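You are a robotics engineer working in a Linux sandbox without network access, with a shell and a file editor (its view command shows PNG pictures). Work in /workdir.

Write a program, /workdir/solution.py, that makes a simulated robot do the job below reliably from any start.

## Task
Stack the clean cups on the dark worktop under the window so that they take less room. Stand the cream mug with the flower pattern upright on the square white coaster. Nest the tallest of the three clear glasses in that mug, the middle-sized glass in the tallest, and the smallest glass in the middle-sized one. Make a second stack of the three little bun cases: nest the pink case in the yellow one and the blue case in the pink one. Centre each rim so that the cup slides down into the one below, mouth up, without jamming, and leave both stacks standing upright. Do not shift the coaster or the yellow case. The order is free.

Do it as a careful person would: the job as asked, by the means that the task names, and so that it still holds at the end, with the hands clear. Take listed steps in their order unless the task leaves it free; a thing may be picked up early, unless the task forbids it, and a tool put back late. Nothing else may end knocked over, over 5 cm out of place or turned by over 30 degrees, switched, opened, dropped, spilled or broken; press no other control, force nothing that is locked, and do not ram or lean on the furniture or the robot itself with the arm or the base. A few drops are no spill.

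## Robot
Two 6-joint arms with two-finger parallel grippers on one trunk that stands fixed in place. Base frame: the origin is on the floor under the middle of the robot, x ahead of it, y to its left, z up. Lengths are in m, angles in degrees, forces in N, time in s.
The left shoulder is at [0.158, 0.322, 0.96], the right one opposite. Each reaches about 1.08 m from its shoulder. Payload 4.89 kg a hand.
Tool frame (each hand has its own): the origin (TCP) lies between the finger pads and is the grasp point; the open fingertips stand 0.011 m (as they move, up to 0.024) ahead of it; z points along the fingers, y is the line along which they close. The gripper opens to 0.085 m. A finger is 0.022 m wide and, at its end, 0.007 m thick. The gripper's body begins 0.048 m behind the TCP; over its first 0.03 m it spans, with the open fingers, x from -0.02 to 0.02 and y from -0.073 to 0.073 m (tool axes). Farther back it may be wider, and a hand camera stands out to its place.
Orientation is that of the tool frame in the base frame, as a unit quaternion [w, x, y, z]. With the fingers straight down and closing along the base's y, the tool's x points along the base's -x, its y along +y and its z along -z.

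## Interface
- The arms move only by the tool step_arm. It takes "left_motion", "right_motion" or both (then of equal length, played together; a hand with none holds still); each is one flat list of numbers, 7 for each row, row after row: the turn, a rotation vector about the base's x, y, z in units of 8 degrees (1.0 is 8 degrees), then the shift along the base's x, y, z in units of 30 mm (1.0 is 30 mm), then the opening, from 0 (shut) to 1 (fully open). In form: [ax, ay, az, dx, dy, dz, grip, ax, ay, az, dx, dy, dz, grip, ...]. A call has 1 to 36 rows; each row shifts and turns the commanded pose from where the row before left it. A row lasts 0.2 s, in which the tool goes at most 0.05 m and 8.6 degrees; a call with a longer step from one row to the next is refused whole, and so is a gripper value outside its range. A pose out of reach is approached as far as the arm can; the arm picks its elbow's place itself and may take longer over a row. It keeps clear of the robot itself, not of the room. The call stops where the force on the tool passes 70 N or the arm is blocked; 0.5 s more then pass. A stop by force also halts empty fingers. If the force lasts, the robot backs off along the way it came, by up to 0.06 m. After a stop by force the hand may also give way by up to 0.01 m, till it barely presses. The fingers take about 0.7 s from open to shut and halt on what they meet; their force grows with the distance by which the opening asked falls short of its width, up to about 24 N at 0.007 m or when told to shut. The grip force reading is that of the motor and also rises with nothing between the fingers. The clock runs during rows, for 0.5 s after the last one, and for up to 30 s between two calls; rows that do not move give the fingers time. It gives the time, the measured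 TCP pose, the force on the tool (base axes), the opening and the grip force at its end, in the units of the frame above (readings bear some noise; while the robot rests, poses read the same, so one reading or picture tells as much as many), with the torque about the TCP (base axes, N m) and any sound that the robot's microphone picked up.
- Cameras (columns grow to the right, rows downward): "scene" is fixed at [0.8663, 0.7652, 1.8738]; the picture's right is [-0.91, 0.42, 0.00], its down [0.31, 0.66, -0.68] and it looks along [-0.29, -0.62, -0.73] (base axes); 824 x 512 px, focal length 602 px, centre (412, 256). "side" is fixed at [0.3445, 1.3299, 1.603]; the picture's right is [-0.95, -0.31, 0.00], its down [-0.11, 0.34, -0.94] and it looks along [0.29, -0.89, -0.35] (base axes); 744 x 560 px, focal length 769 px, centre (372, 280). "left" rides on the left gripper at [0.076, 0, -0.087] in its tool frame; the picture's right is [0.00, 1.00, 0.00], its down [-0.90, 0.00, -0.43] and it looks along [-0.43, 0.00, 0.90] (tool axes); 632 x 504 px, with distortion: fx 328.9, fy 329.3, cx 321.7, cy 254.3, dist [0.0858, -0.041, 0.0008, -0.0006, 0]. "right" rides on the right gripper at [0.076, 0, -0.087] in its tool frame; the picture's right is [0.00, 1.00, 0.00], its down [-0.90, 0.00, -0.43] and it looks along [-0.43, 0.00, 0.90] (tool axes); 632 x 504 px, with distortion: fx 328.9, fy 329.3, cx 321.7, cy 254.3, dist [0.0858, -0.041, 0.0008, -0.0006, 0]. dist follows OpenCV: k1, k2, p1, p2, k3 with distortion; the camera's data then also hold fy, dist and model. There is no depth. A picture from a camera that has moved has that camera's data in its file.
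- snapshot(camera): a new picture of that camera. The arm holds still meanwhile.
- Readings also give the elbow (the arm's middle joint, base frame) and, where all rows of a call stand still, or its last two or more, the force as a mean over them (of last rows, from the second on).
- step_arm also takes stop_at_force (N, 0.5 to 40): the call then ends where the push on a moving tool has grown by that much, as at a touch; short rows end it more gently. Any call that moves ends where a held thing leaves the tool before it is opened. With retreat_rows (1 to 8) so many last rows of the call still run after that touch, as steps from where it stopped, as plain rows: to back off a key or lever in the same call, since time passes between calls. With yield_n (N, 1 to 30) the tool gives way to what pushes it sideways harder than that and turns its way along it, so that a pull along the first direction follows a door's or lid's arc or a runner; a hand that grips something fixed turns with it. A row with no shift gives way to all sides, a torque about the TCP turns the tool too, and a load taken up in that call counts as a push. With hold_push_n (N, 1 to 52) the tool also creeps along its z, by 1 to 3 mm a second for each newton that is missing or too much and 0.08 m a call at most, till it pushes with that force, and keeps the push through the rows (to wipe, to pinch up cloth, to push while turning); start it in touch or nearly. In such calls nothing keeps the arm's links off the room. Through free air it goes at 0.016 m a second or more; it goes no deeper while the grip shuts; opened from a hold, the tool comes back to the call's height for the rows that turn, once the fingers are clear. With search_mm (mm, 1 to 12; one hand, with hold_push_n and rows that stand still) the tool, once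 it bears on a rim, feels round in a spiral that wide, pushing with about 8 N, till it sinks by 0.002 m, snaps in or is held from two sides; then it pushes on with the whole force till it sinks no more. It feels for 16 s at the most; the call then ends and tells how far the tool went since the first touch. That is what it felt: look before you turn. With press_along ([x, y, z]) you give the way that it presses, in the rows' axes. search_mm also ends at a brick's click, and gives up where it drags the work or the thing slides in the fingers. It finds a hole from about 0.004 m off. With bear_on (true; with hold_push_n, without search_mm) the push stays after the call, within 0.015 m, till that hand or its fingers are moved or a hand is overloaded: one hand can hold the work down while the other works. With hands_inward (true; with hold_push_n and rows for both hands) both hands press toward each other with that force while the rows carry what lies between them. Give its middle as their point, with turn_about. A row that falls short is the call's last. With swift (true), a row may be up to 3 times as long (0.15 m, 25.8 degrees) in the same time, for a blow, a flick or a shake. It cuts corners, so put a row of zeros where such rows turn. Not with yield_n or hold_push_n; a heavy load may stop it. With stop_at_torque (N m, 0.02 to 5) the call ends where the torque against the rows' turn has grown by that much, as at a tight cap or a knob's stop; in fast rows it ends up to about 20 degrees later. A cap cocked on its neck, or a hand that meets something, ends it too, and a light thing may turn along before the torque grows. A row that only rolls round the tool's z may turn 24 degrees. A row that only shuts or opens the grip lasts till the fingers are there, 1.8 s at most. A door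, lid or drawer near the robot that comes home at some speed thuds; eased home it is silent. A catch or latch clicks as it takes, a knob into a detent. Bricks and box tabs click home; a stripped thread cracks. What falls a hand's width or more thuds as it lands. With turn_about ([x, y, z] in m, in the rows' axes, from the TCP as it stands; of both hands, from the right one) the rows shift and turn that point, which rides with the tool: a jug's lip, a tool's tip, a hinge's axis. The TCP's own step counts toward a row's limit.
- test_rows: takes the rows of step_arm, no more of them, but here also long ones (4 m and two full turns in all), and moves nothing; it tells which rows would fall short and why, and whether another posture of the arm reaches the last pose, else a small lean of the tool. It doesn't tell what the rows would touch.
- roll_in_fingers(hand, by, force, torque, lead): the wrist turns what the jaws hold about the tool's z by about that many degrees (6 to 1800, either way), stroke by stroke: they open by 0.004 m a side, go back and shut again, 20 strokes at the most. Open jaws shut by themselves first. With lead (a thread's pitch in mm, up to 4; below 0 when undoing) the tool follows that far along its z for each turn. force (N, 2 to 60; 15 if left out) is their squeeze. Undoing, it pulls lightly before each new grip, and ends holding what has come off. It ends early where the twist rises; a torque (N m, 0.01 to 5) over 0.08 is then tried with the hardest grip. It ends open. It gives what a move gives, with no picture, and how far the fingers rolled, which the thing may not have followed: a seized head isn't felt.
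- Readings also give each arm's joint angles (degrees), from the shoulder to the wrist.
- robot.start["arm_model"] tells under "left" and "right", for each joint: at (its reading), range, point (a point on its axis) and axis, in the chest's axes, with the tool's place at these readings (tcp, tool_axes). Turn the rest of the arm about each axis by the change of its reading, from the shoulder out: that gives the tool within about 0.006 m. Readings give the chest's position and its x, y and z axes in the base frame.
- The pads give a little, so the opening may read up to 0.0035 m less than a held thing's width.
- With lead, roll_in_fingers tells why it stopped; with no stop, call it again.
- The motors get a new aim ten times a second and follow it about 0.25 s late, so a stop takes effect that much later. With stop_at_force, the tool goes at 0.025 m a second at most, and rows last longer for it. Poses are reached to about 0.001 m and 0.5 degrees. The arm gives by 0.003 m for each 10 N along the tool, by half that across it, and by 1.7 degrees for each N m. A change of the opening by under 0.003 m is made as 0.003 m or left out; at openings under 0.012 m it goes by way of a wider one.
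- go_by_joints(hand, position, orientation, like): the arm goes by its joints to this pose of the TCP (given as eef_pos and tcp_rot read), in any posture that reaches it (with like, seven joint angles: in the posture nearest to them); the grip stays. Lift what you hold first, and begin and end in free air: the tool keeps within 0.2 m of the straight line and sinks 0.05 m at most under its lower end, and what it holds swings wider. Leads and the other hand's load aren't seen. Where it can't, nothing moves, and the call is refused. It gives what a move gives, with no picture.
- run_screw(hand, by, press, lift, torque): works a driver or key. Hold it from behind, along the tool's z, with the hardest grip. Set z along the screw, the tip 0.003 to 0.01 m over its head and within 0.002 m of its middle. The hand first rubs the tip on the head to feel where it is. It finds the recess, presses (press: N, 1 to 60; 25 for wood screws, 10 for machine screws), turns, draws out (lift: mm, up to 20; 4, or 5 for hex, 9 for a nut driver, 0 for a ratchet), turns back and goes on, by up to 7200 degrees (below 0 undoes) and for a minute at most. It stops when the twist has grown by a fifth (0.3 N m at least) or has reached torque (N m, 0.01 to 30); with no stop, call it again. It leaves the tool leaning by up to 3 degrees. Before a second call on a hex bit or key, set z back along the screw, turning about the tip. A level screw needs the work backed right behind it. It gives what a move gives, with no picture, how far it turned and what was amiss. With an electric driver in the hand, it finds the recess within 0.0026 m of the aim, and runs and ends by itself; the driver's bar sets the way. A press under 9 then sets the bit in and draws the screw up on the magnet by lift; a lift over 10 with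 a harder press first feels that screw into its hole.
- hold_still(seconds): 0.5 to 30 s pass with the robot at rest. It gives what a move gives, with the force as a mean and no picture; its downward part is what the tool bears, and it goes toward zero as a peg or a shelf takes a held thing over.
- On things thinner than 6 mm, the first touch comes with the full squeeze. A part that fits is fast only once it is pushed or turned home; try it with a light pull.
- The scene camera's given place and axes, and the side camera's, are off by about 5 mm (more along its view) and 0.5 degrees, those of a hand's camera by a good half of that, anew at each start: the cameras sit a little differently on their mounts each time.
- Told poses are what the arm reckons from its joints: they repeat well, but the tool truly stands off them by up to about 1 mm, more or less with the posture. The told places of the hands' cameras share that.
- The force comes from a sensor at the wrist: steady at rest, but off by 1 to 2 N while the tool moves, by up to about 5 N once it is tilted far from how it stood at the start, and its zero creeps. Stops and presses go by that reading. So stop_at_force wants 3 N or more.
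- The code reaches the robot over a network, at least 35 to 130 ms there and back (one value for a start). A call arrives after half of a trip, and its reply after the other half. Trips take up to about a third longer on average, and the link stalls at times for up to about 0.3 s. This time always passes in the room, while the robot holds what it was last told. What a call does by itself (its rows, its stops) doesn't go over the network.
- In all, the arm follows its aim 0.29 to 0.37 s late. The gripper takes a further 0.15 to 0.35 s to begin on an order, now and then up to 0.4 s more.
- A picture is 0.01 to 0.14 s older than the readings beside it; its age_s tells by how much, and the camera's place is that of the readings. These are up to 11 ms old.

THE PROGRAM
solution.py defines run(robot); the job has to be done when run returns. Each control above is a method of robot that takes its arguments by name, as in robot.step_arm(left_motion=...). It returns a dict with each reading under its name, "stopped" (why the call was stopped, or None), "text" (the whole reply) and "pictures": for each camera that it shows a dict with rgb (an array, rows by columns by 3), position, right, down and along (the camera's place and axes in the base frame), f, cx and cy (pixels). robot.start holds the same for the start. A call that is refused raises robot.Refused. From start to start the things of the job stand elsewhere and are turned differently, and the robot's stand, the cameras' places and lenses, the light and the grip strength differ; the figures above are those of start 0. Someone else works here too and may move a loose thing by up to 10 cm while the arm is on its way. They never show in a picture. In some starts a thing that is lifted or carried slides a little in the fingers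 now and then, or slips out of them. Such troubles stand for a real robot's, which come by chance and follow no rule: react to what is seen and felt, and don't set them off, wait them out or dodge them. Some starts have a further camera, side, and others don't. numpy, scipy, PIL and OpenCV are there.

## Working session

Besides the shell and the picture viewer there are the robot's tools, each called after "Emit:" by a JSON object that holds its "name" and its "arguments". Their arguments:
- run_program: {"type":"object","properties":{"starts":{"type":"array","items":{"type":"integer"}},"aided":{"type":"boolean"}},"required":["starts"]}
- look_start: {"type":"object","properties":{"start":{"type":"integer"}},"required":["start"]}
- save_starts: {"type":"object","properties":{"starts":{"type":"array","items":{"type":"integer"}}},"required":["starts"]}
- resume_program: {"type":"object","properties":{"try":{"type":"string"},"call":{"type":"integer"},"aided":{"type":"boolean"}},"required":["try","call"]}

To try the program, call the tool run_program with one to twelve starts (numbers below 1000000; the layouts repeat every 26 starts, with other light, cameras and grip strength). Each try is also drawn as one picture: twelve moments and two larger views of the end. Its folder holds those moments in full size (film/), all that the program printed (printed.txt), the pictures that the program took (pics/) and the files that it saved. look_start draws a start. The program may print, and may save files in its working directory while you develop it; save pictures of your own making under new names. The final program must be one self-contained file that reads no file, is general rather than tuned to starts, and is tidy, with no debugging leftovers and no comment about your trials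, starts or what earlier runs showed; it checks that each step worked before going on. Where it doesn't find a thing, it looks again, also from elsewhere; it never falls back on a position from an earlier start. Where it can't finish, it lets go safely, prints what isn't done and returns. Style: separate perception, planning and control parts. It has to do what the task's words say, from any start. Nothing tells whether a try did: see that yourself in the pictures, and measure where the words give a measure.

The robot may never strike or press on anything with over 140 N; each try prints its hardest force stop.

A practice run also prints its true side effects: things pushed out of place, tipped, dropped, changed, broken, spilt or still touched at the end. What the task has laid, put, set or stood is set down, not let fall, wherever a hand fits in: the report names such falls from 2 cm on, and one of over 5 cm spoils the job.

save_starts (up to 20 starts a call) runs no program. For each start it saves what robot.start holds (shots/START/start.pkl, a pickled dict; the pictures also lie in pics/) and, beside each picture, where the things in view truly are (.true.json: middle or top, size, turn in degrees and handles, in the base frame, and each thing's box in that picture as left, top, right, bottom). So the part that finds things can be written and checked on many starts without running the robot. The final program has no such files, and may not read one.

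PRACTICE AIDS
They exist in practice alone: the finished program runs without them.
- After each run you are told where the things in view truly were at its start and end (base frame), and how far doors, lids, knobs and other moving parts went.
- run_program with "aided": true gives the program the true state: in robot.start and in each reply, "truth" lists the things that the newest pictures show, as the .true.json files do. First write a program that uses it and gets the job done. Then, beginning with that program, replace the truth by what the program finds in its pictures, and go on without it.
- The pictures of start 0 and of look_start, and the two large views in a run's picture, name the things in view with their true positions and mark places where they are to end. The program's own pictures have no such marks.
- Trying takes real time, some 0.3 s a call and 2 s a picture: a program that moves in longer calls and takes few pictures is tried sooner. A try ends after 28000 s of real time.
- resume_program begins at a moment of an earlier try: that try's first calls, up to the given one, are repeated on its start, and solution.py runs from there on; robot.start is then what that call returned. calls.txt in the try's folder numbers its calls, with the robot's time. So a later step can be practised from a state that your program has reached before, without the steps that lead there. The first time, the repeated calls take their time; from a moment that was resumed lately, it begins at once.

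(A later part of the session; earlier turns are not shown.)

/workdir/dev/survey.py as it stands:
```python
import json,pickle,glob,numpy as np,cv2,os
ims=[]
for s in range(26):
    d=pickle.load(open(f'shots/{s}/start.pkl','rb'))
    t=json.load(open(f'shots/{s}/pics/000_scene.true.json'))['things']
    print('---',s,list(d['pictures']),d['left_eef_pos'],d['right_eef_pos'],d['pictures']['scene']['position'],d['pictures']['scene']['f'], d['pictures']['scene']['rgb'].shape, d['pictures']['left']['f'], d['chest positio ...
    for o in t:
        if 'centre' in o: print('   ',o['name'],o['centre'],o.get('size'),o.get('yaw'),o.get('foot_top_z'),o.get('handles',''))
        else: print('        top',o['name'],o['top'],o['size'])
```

View /workdir/dev/m0.jpg

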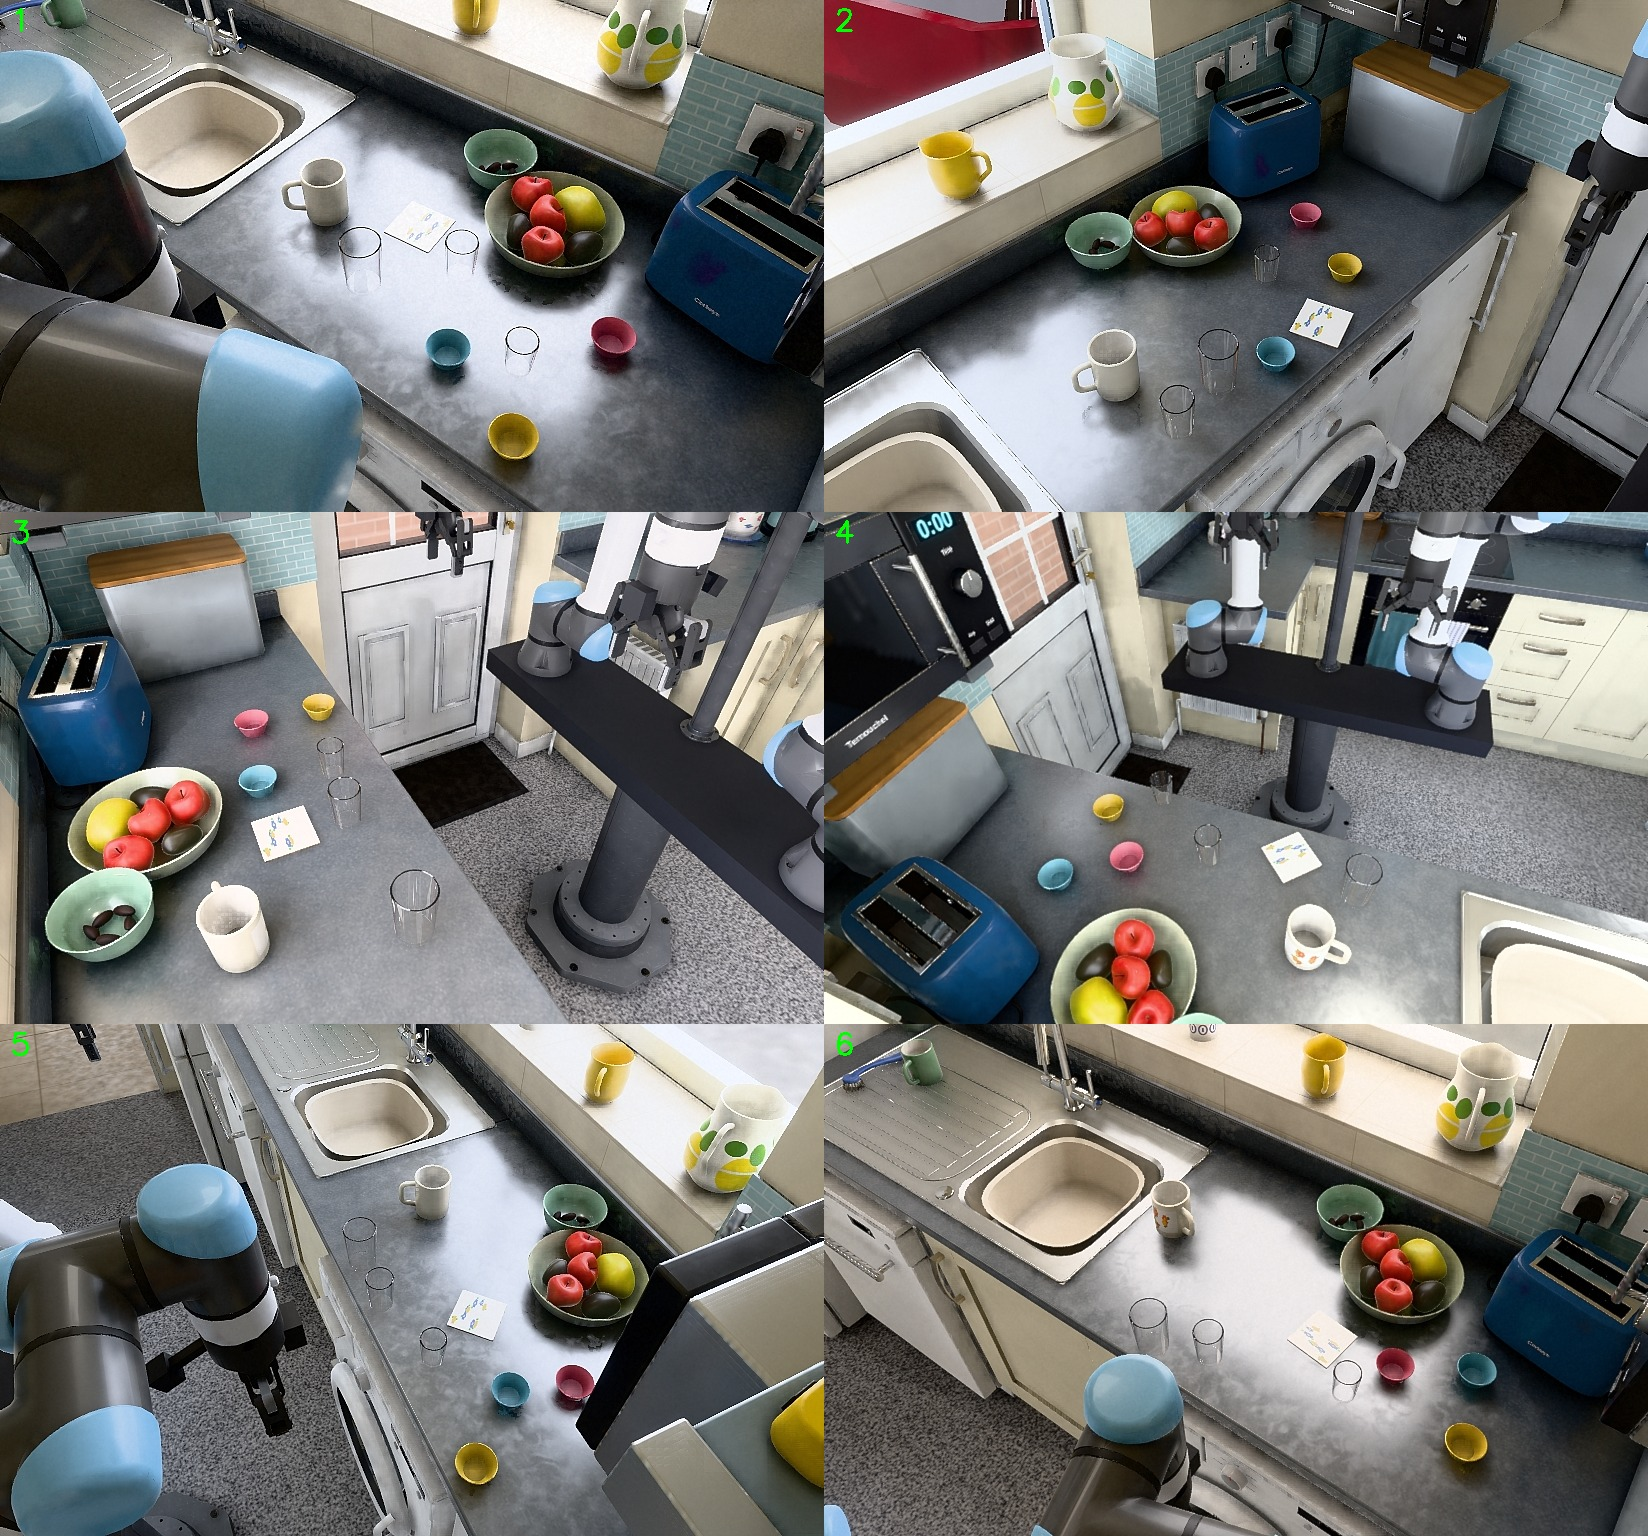

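View /workdir/dev/m1.jpg

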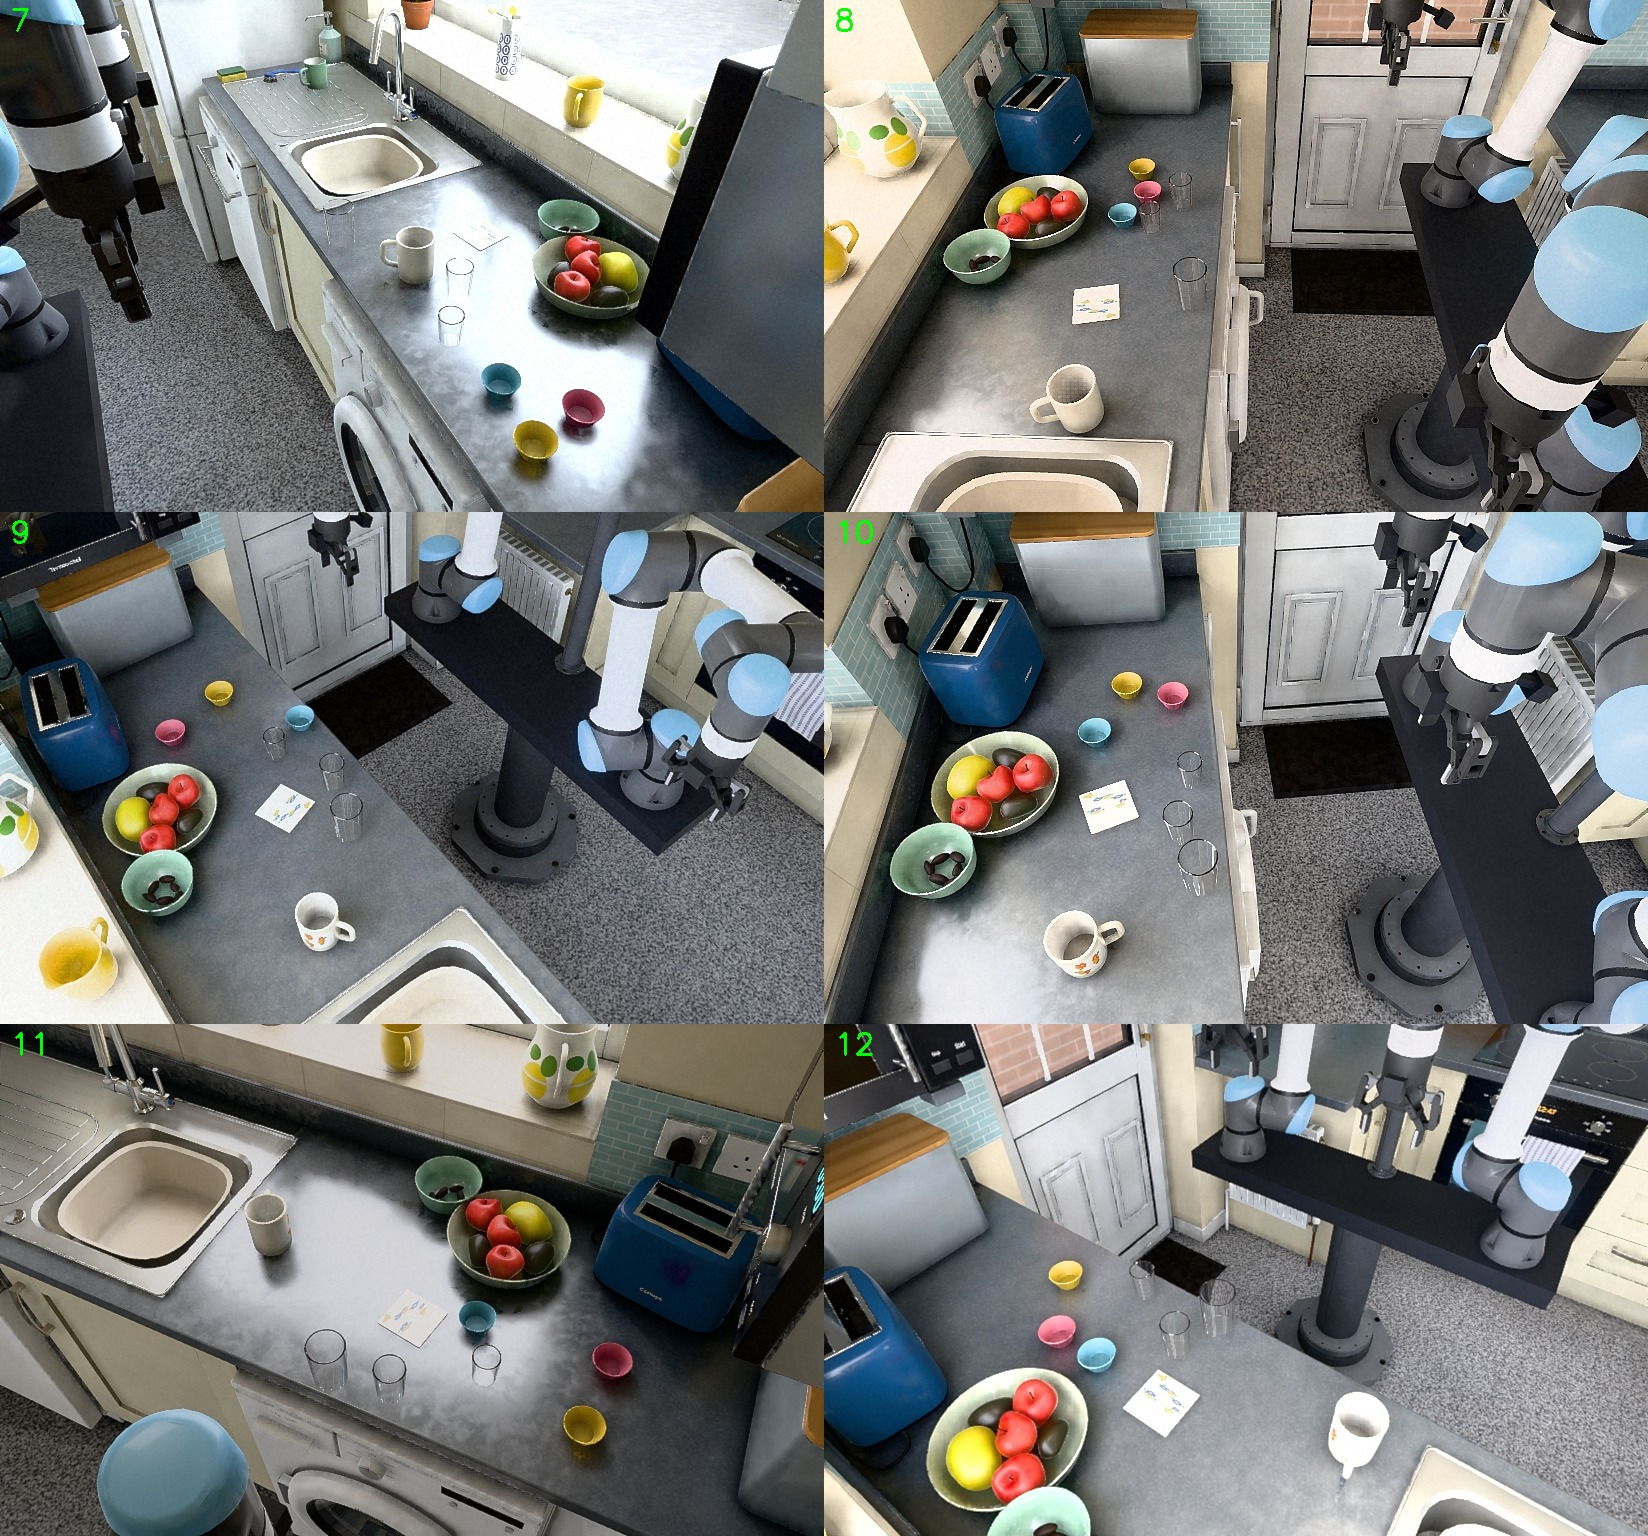

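View /workdir/dev/m3.jpg

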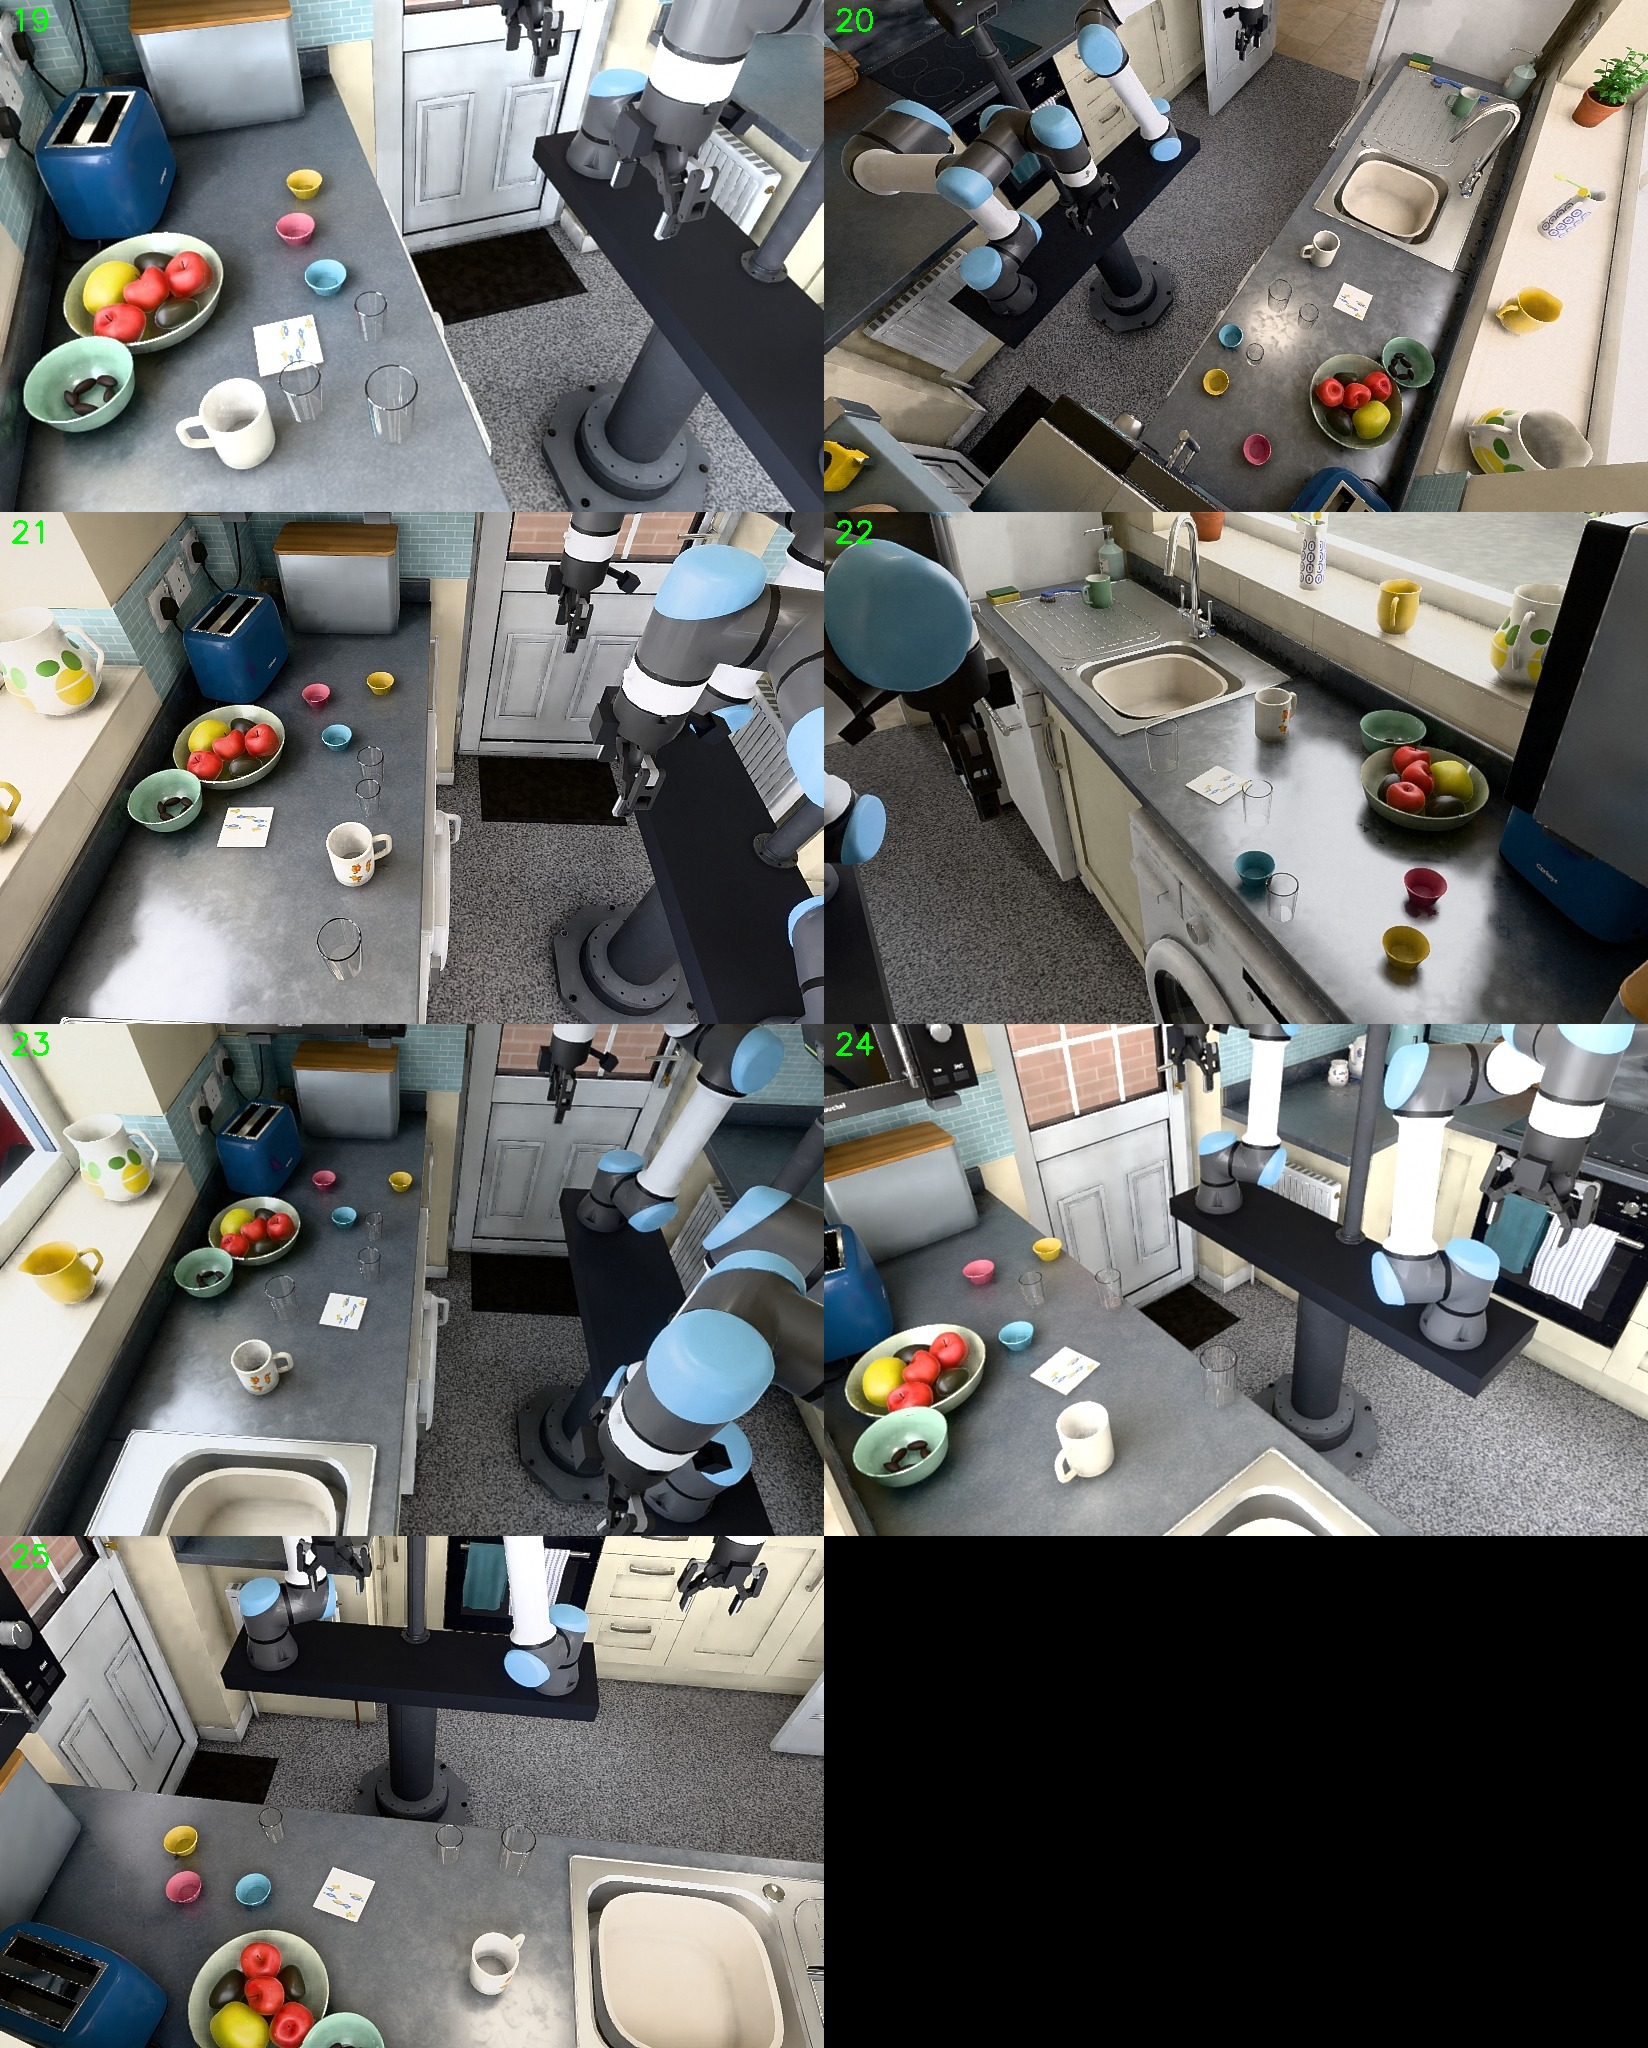

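```bash
cd /workdir; python3 - <<'E'
import json,pickle,numpy as np,cv2
names=['flowered mug','coaster','tumbler','juice glass','sherry glass','bun case']
rows=[]
for s,c in [(0,'side'),(1,'scene'),(2,'scene'),(3,'scene'),(5,'side'),(19,'scene')]:
    d=pickle.load(open(f'shots/{s}/start.pkl','rb'))
    im=d['pictures'][c]['rgb'][:,:,::-1]
    t=json.load(open(f'shots/{s}/pics/000_{c}.true.json'))['things']
    row=[]
    for n in names:
        o=[o for o in t if o['name']==n and 'box' in o]
        if not o: row.append(np.zeros((250,250,3),np.uint8)); continue
        b=o[0]['box']; cx,cy=(b[0]+b[2])/2,(b[1]+b[3])/2; r=max(b[2]-b[0],b[3]-b[1])*.6
        M=np.array([[2*r/250,0,cx-r],[0,2*r/250,cy-r]])
        row.append(cv2.warpAffine(im,M,(250,250),flags=cv2.INTER_CUBIC|cv2.WARP_INVERSE_MAP))
    rows.append(np.hstack(row))
cv2.imwrite('dev/z.jpg',np.vstack(rows),[1,92])
E
python3 dev/survey.py | grep -E "top|---" | cut -c1-90 | head -40
```

```text
--- 0 ['scene', 'right', 'left', 'side'] [0.4109, 0.5812, 1.2355] [0.4189, -0.2227, 1.2875
        top sill mug [0.841, 0.251, 0.916] [0.051, 0.051]
        top tumbler [0.768, 0.068, 0.919] [0.04, 0.04]
        top juice glass [0.809, -0.103, 0.919] [0.031, 0.031]
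        top bun case [0.79, -0.37, 0.914] [0.032, 0.032]
        top bun case [0.926, -0.324, 0.914] [0.032, 0.032]
--- 1 ['scene', 'right', 'left', 'side'] [0.3681, 0.1227, 1.2893] [0.3546, -0.1564, 1.3237
        top sill mug [0.878, 0.232, 0.916] [0.051, 0.051]
        top tumbler [0.79, 0.07, 0.919] [0.04, 0.04]
        top juice glass [0.904, -0.046, 0.919] [0.031, 0.031]
        top bun case [0.692, -0.282, 0.914] [0.032, 0.032]
        top bun case [0.925, -0.313, 0.914] [0.032, 0.032]
--- 2 ['scene', 'right', 'left', 'side'] [0.3802, 0.614, 1.2441] [0.3435, -0.1801, 1.3134]
        top tumbler [0.745, 0.09, 0.919] [0.04, 0.04]
        top juice glass [0.723, 0.202, 0.919] [0.031, 0.031]
        top bun case [0.76, -0.277, 0.914] [0.032, 0.032]
        top bun case [0.924, -0.349, 0.914] [0.032, 0.032]
--- 3 ['scene', 'right', 'left', 'side'] [0.4391, 0.1788, 1.2326] [0.4995, -0.2545, 1.2277
        top sill mug [1.038, 0.142, 0.916] [0.051, 0.051]
        top tumbler [0.805, 0.225, 0.919] [0.04, 0.04]
        top juice glass [0.812, -0.019, 0.919] [0.031, 0.031]
        top bun case [0.749, -0.332, 0.914] [0.032, 0.032]
        top bun case [0.892, -0.34, 0.914] [0.032, 0.032]
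    microwave stop button [0.818, -0.482, 1.341] None None None [[0.818, -0.48, 1.341]]
--- 4 ['scene', 'right', 'left', 'side'] [0.432, 0.1959, 1.2629] [0.3392, -0.1882, 1.3132]
        top sill mug [1.003, 0.148, 0.916] [0.051, 0.051]
        top tumbler [0.864, 0.217, 0.919] [0.04, 0.04]
        top juice glass [0.875, -0.09, 0.919] [0.031, 0.031]
        top bun case [0.84, -0.347, 0.914] [0.032, 0.032]
        top bun case [0.944, -0.245, 0.914] [0.032, 0.032]
--- 5 ['scene', 'right', 'left', 'side'] [0.3727, 0.6053, 1.2465] [0.4774, -0.2937, 1.2626
        top sill mug [0.941, 0.214, 0.916] [0.051, 0.051]
        top tumbler [0.737, 0.132, 0.919] [0.04, 0.04]
        top juice glass [0.73, 0.014, 0.919] [0.031, 0.031]
        top bun case [0.737, -0.364, 0.914] [0.032, 0.032]
        top bun case [0.966, -0.307, 0.914] [0.032, 0.032]
    microwave stop button [0.818, -0.482, 1.341] None None None [[0.818, -0.48, 1.341]]
--- 6 ['scene', 'right', 'left', 'side'] [0.3663, 0.6206, 1.2967] [0.4504, -0.148, 1.2278]
        top sill mug [1.042, 0.343, 0.916] [0.051, 0.051]
        top tumbler [0.78, 0.181, 0.919] [0.04, 0.04]
```

View /workdir/dev/z.jpg

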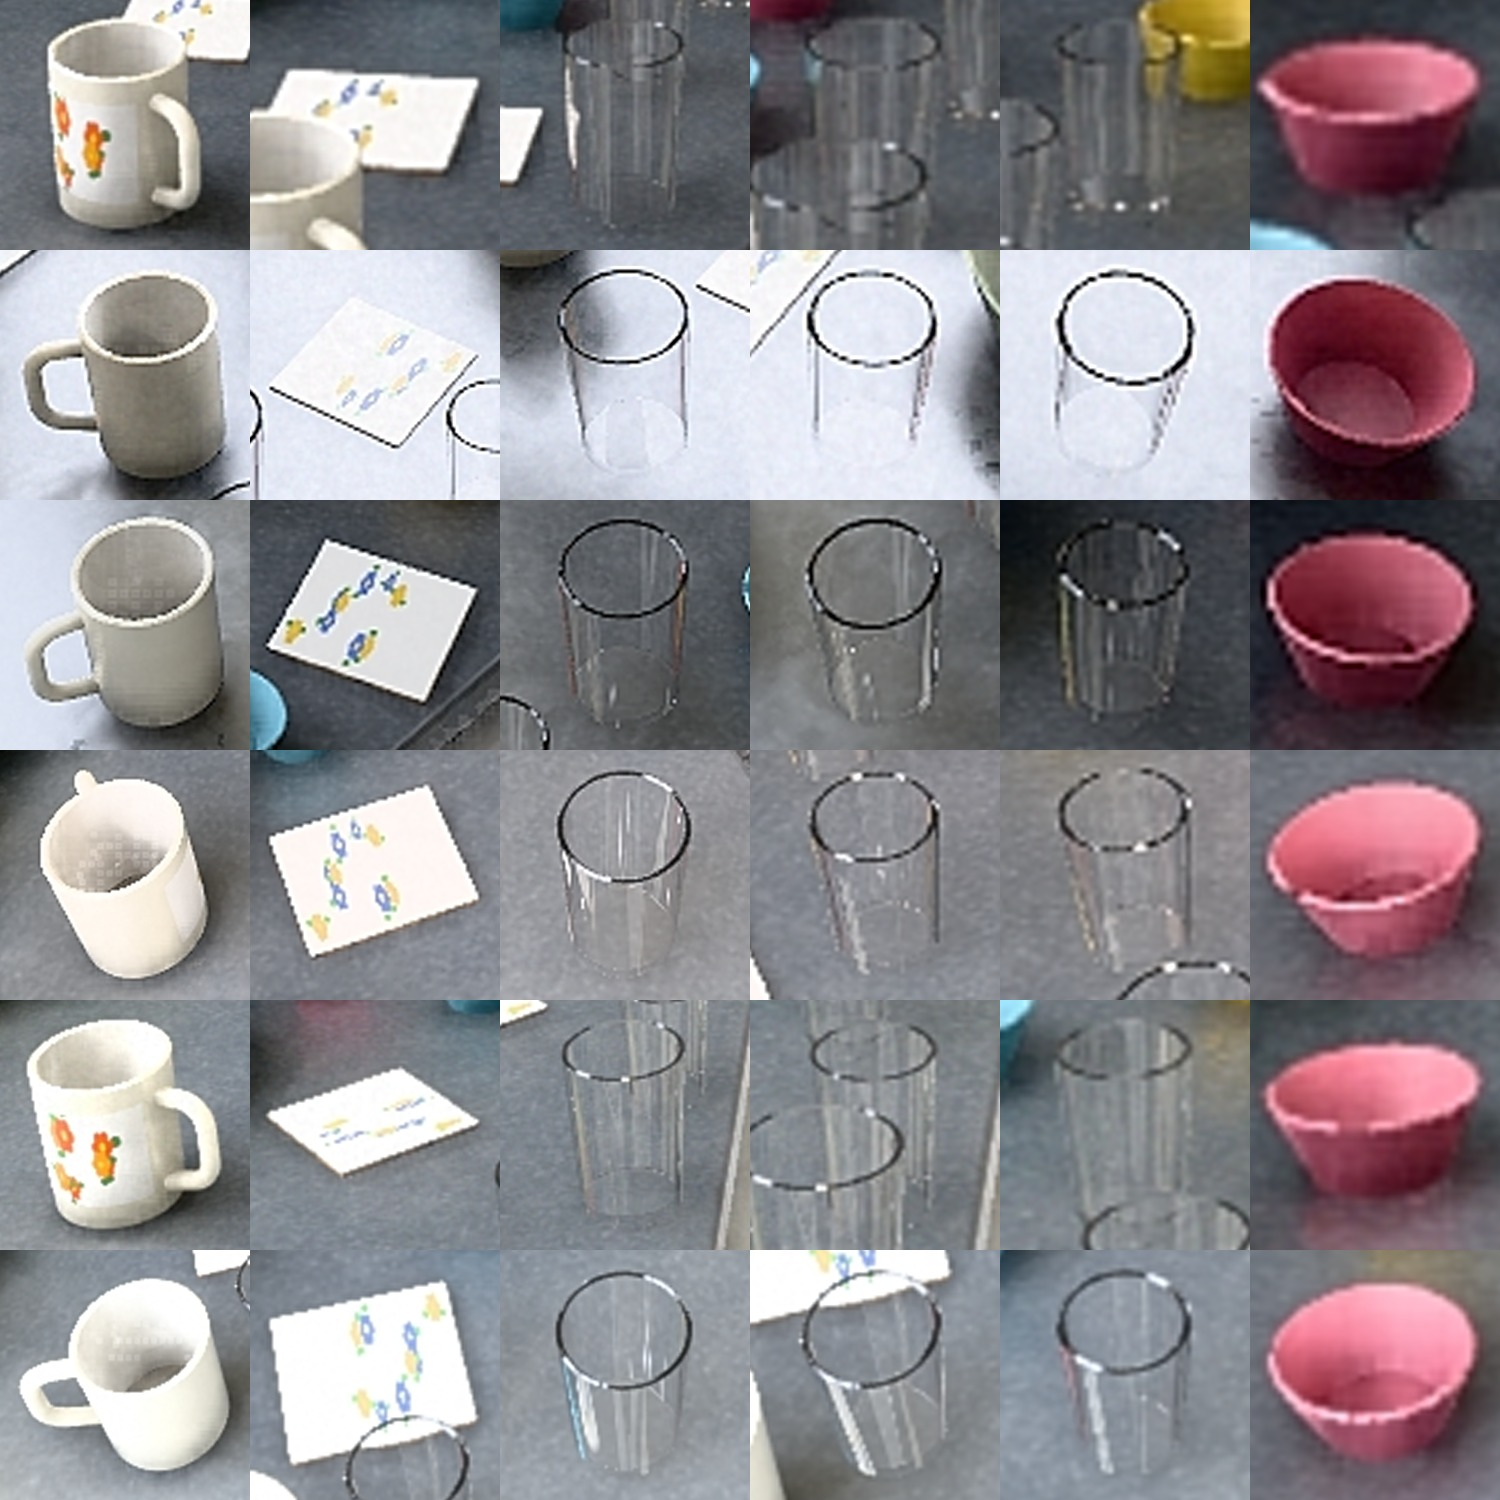

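```bash
cd /workdir; cat > dev/truth.py <<'E'
import json,glob,numpy as np,os,pickle
def layout(s):
    s=s%26
    T=[]
    for f in glob.glob(f'/workdir/shots/{s}/pics/*.true.json'): T+=json.load(open(f))['things']
    L={}
    for o in T:
        n=o['name']
        if n=='flowered mug':
            a=np.radians(o['yaw']); L['mug']=np.array(o['centre'][:2])-0.0192*np.array([np.cos(a),np.sin(a)]); L['mugyaw']=o['yaw']
        if n=='coaster' and 'centre' in o: L['coaster']=np.array(o['centre'][:2]); L['cyaw']=o['yaw']
        for k,m in (('tall','tumbler'),('mid','juice glass'),('small','sherry glass')):
            if n==m and 'centre' in o: L[k]=np.array(o['centre'][:2])
        if n.startswith('microwave start'): L['mw']=o['centre']
    T=json.load(open(f'/workdir/shots/{s}/pics/000_scene.true.json'))['things']
    b=[o for o in T if o['name']=='bun case' and 'centre' in o]
    t=[o for o in T if o['name']=='bun case' and 'top' in o]
    L['pink']=np.array(b[0]['centre'][:2]);L['blue']=np.array(b[1]['centre'][:2]); L['yellow']=np.array(t[0]['top'][:2])
    return L
if __name__=='__main__':
    names=set()
    for s in range(26):
        L=layout(s)
        def r(k):
            p=L[k]; dl=np.hypot(p[0]-.06,p[1]-.42); dr=np.hypot(p[0]-.06,p[1]+.42)
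            return f"{k[:3]} {p[0]:.2f},{p[1]:+.2f} {'L' if dl<dr else 'R'}{min(dl,dr):.2f}"
        ks=['mug','coaster','tall','mid','small','yellow','pink','blue']
        md=min((np.linalg.norm(L[a]-L[b]),a,b) for a in ks for b in ks if a<b)
        print(f'{s:2d}',' | '.join(r(k) for k in ks),L.get('mw',[0,0])[:2],f'{md[0]:.3f}',md[1][:3],md[2][:3])
        for f in glob.glob(f'/workdir/shots/{s}/pics/*.true.json'): names|={o['name'] for o in json.load(open(f))['things']}
    print(names)
E
python3 dev/truth.py
```

```text
 0 mug 0.84,+0.25 L0.80 | coa 0.89,+0.03 L0.92 | tal 0.77,+0.07 L0.79 | mid 0.81,-0.10 R0.81 | sma 0.79,-0.23 R0.76 | yel 0.79,-0.37 R0.73 | pin 0.93,-0.32 R0.87 | blu 0.92,-0.16 R0.89 [0.774, -0.482] 0.123 mid sma
 1 mug 0.88,+0.23 L0.84 | coa 0.95,+0.07 L0.96 | tal 0.79,+0.07 L0.81 | mid 0.90,-0.05 R0.92 | sma 0.81,-0.22 R0.77 | yel 0.69,-0.28 R0.65 | pin 0.93,-0.31 R0.87 | blu 0.76,-0.13 R0.75 [0, 0] 0.106 blu sma
 2 mug 0.87,+0.22 L0.83 | coa 0.71,-0.14 R0.70 | tal 0.74,+0.09 L0.76 | mid 0.72,+0.20 L0.70 | sma 0.86,-0.16 R0.85 | yel 0.76,-0.28 R0.71 | pin 0.92,-0.35 R0.87 | blu 0.71,-0.01 R0.76 [0, 0] 0.109 blu tal
 3 mug 1.04,+0.14 L1.02 | coa 0.92,-0.04 R0.94 | tal 0.81,+0.23 L0.77 | mid 0.81,-0.02 R0.85 | sma 0.79,-0.14 R0.78 | yel 0.75,-0.33 R0.69 | pin 0.89,-0.34 R0.84 | blu 0.93,-0.16 R0.90 [0.774, -0.482] 0.109 coa mid
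 4 mug 1.00,+0.15 L0.98 | coa 0.82,+0.08 L0.83 | tal 0.86,+0.22 L0.83 | mid 0.88,-0.09 R0.88 | sma 0.76,-0.25 R0.72 | yel 0.84,-0.35 R0.78 | pin 0.94,-0.24 R0.90 | blu 1.03,-0.36 R0.97 [0, 0] 0.127 sma yel
 5 mug 0.94,+0.21 L0.91 | coa 0.89,-0.09 R0.89 | tal 0.74,+0.13 L0.74 | mid 0.73,+0.01 L0.78 | sma 0.77,-0.15 R0.76 | yel 0.74,-0.36 R0.68 | pin 0.97,-0.31 R0.91 | blu 0.85,-0.27 R0.81 [0.774, -0.482] 0.116 blu pin
 6 mug 1.04,+0.34 L0.98 | coa 0.97,-0.07 R0.98 | tal 0.78,+0.18 L0.76 | mid 0.82,+0.08 L0.83 | sma 0.89,-0.16 R0.87 | yel 0.91,-0.38 R0.86 | pin 0.98,-0.21 R0.95 | blu 1.06,-0.33 R1.00 [0, 0] 0.102 pin sma
 7 mug 0.83,+0.09 L0.84 | coa 1.04,+0.14 L1.01 | tal 0.74,+0.27 L0.69 | mid 0.87,-0.01 R0.91 | sma 0.79,-0.11 R0.79 | yel 0.78,-0.37 R0.72 | pin 0.89,-0.36 R0.83 | blu 0.81,-0.25 R0.77 [0, 0] 0.107 pin yel
 8 mug 0.90,+0.37 L0.84 | coa 0.93,+0.12 L0.92 | tal 0.73,+0.11 L0.74 | mid 0.79,-0.21 R0.76 | sma 0.85,-0.11 R0.85 | yel 0.90,-0.32 R0.85 | pin 0.87,-0.23 R0.84 | blu 0.92,-0.14 R0.90 [0, 0] 0.078 blu sma
 9 mug 0.94,+0.30 L0.89 | coa 0.84,+0.00 L0.89 | tal 0.76,+0.14 L0.76 | mid 0.72,+0.01 L0.77 | sma 0.78,-0.14 R0.77 | yel 0.80,-0.38 R0.74 | pin 0.95,-0.33 R0.89 | blu 0.68,-0.19 R0.66 [0.724, -0.482] 0.105 blu sma
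10 mug 0.89,+0.21 L0.86 | coa 0.86,-0.08 R0.87 | tal 0.69,+0.10 L0.71 | mid 0.72,-0.00 R0.78 | sma 0.69,-0.12 R0.70 | yel 0.82,-0.38 R0.76 | pin 0.72,-0.34 R0.67 | blu 0.89,-0.25 R0.85 [0, 0] 0.103 mid tal
11 mug 0.99,+0.31 L0.94 | coa 0.94,-0.03 R0.97 | tal 0.77,+0.05 L0.80 | mid 0.79,-0.06 R0.81 | sma 0.88,-0.19 R0.85 | yel 0.85,-0.37 R0.80 | pin 0.99,-0.38 R0.93 | blu 0.98,-0.14 R0.96 [0, 0] 0.108 mid tal
12 mug 0.86,+0.32 L0.80 | coa 0.97,+0.01 L1.00 | tal 0.78,-0.01 R0.83 | mid 0.86,-0.04 R0.89 | sma 0.79,-0.18 R0.77 | yel 0.86,-0.34 R0.80 | pin 0.97,-0.24 R0.93 | blu 0.97,-0.14 R0.95 [0, 0] 0.094 mid tal
13 mug 0.94,+0.26 L0.89 | coa 0.98,+0.08 L0.98 | tal 0.77,+0.18 L0.75 | mid 0.78,-0.02 R0.83 | sma 0.77,-0.26 R0.73 | yel 0.79,-0.37 R0.74 | pin 0.94,-0.27 R0.89 | blu 0.91,-0.17 R0.88 [0.774, -0.482] 0.103 blu pin
14 mug 0.85,+0.31 L0.79 | coa 0.74,+0.02 L0.79 | tal 0.77,+0.15 L0.76 | mid 0.67,-0.09 R0.69 | sma 0.79,-0.20 R0.76 | yel 0.72,-0.33 R0.67 | pin 0.86,-0.29 R0.81 | blu 0.89,-0.17 R0.86 [0, 0] 0.098 blu sma
15 mug 1.05,+0.14 L1.03 | coa 0.90,-0.01 R0.94 | tal 0.81,+0.27 L0.77 | mid 0.78,+0.12 L0.78 | sma 0.72,-0.18 R0.70 | yel 0.73,-0.26 R0.69 | pin 0.86,-0.33 R0.80 | blu 0.93,-0.17 R0.91 [0, 0] 0.079 sma yel
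16 mug 0.84,+0.15 L0.83 | coa 0.89,-0.06 R0.91 | tal 0.99,+0.13 L0.98 | mid 0.79,-0.10 R0.80 | sma 0.89,-0.22 R0.85 | yel 0.81,-0.32 R0.76 | pin 1.01,-0.40 R0.95 | blu 1.01,+0.01 L1.04 [0, 0] 0.109 coa mid
17 mug 0.99,+0.13 L0.97 | coa 0.90,+0.00 L0.94 | tal 0.81,+0.21 L0.78 | mid 0.71,-0.07 R0.74 | sma 0.81,-0.21 R0.78 | yel 0.83,-0.36 R0.78 | pin 0.92,-0.25 R0.88 | blu 0.94,-0.12 R0.93 [0, 0] 0.119 pin sma
18 mug 1.02,+0.11 L1.01 | coa 0.89,-0.01 R0.93 | tal 0.73,+0.06 L0.76 | mid 0.74,-0.04 R0.78 | sma 0.86,-0.21 R0.83 | yel 0.79,-0.36 R0.73 | pin 0.92,-0.34 R0.86 | blu 0.92,-0.14 R0.90 [0.774, -0.482] 0.093 blu sma
19 mug 0.95,+0.16 L0.93 | coa 0.87,+0.01 L0.91 | tal 0.75,+0.19 L0.73 | mid 0.86,+0.13 L0.85 | sma 0.74,+0.02 L0.79 | yel 0.78,-0.35 R0.72 | pin 0.82,-0.23 R0.78 | blu 0.79,-0.10 R0.80 [0.724, -0.482] 0.091 mid mug
20 mug 0.90,+0.20 L0.87 | coa 1.05,+0.11 L1.04 | tal 0.86,-0.02 R0.89 | mid 0.96,-0.03 R0.98 | sma 0.88,-0.21 R0.85 | yel 0.83,-0.32 R0.78 | pin 1.01,-0.41 R0.95 | blu 0.80,-0.19 R0.77 [0, 0] 0.091 blu sma
21 mug 0.82,+0.14 L0.80 | coa 1.04,+0.06 L1.05 | tal 0.81,+0.32 L0.76 | mid 0.80,-0.07 R0.82 | sma 0.80,+0.00 L0.85 | yel 0.81,-0.38 R0.75 | pin 0.96,-0.33 R0.91 | blu 0.89,-0.18 R0.87 [0, 0] 0.077 mid sma
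22 mug 1.03,+0.24 L0.99 | coa 0.82,+0.14 L0.81 | tal 0.77,+0.26 L0.72 | mid 0.82,+0.00 L0.87 | sma 0.72,-0.20 R0.70 | yel 0.82,-0.37 R0.76 | pin 0.94,-0.30 R0.89 | blu 0.74,-0.11 R0.74 [0, 0] 0.093 blu sma
23 mug 0.95,+0.29 L0.90 | coa 0.80,+0.09 L0.81 | tal 0.94,+0.11 L0.93 | mid 0.75,-0.02 R0.80 | sma 0.75,-0.17 R0.74 | yel 0.70,-0.38 R0.64 | pin 0.93,-0.37 R0.87 | blu 0.84,-0.21 R0.81 [0, 0] 0.104 blu sma
24 mug 0.92,+0.23 L0.88 | coa 0.85,+0.02 L0.89 | tal 0.67,+0.27 L0.63 | mid 0.67,-0.09 R0.69 | sma 0.79,-0.21 R0.76 | yel 0.68,-0.36 R0.62 | pin 0.84,-0.39 R0.78 | blu 0.88,-0.12 R0.87 [0, 0] 0.131 blu sma
25 mug 1.01,+0.27 L0.96 | coa 0.88,-0.03 R0.91 | tal 0.77,+0.30 L0.72 | mid 0.77,+0.17 L0.75 | sma 0.76,-0.20 R0.74 | yel 0.81,-0.39 R0.76 | pin 0.92,-0.34 R0.86 | blu 0.91,-0.20 R0.87 [0, 0] 0.113 pin yel
{'juice glass', 'microwave start button', 'flowered mug', 'sherry glass', 'bun case', 'microwave stop button', 'coaster', 'sill mug', 'tumbler', 'microwave time dial'}
```

```bash
cd /workdir; python3 - <<'E'
import json,pickle,numpy as np,cv2
out=[]
for s,c,box in [(5,'scene',(120,230,330,440)),(19,'scene',(580,60,790,270)),(24,'scene',(630,40,840,250)),(7,'scene',(0,130,210,340)),(0,'side',(470,200,680,410)),(21,'scene',(540,120,750,330))]:
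    d=pickle.load(open(f'shots/{s}/start.pkl','rb'))
    im=d['pictures'][c]['rgb'][:,:,::-1]
    im=(255*(im/255.)**0.6).astype(np.uint8)
    M=np.array([[.42,0,box[0]],[0,.42,box[1]]])
    out.append(cv2.warpAffine(im,M,(500,500),flags=cv2.INTER_CUBIC|cv2.WARP_INVERSE_MAP))
cv2.imwrite('dev/z.jpg',np.vstack([np.hstack(out[:3]),np.hstack(out[3:])]),[1,90])
E
```

```text
(no output)
```

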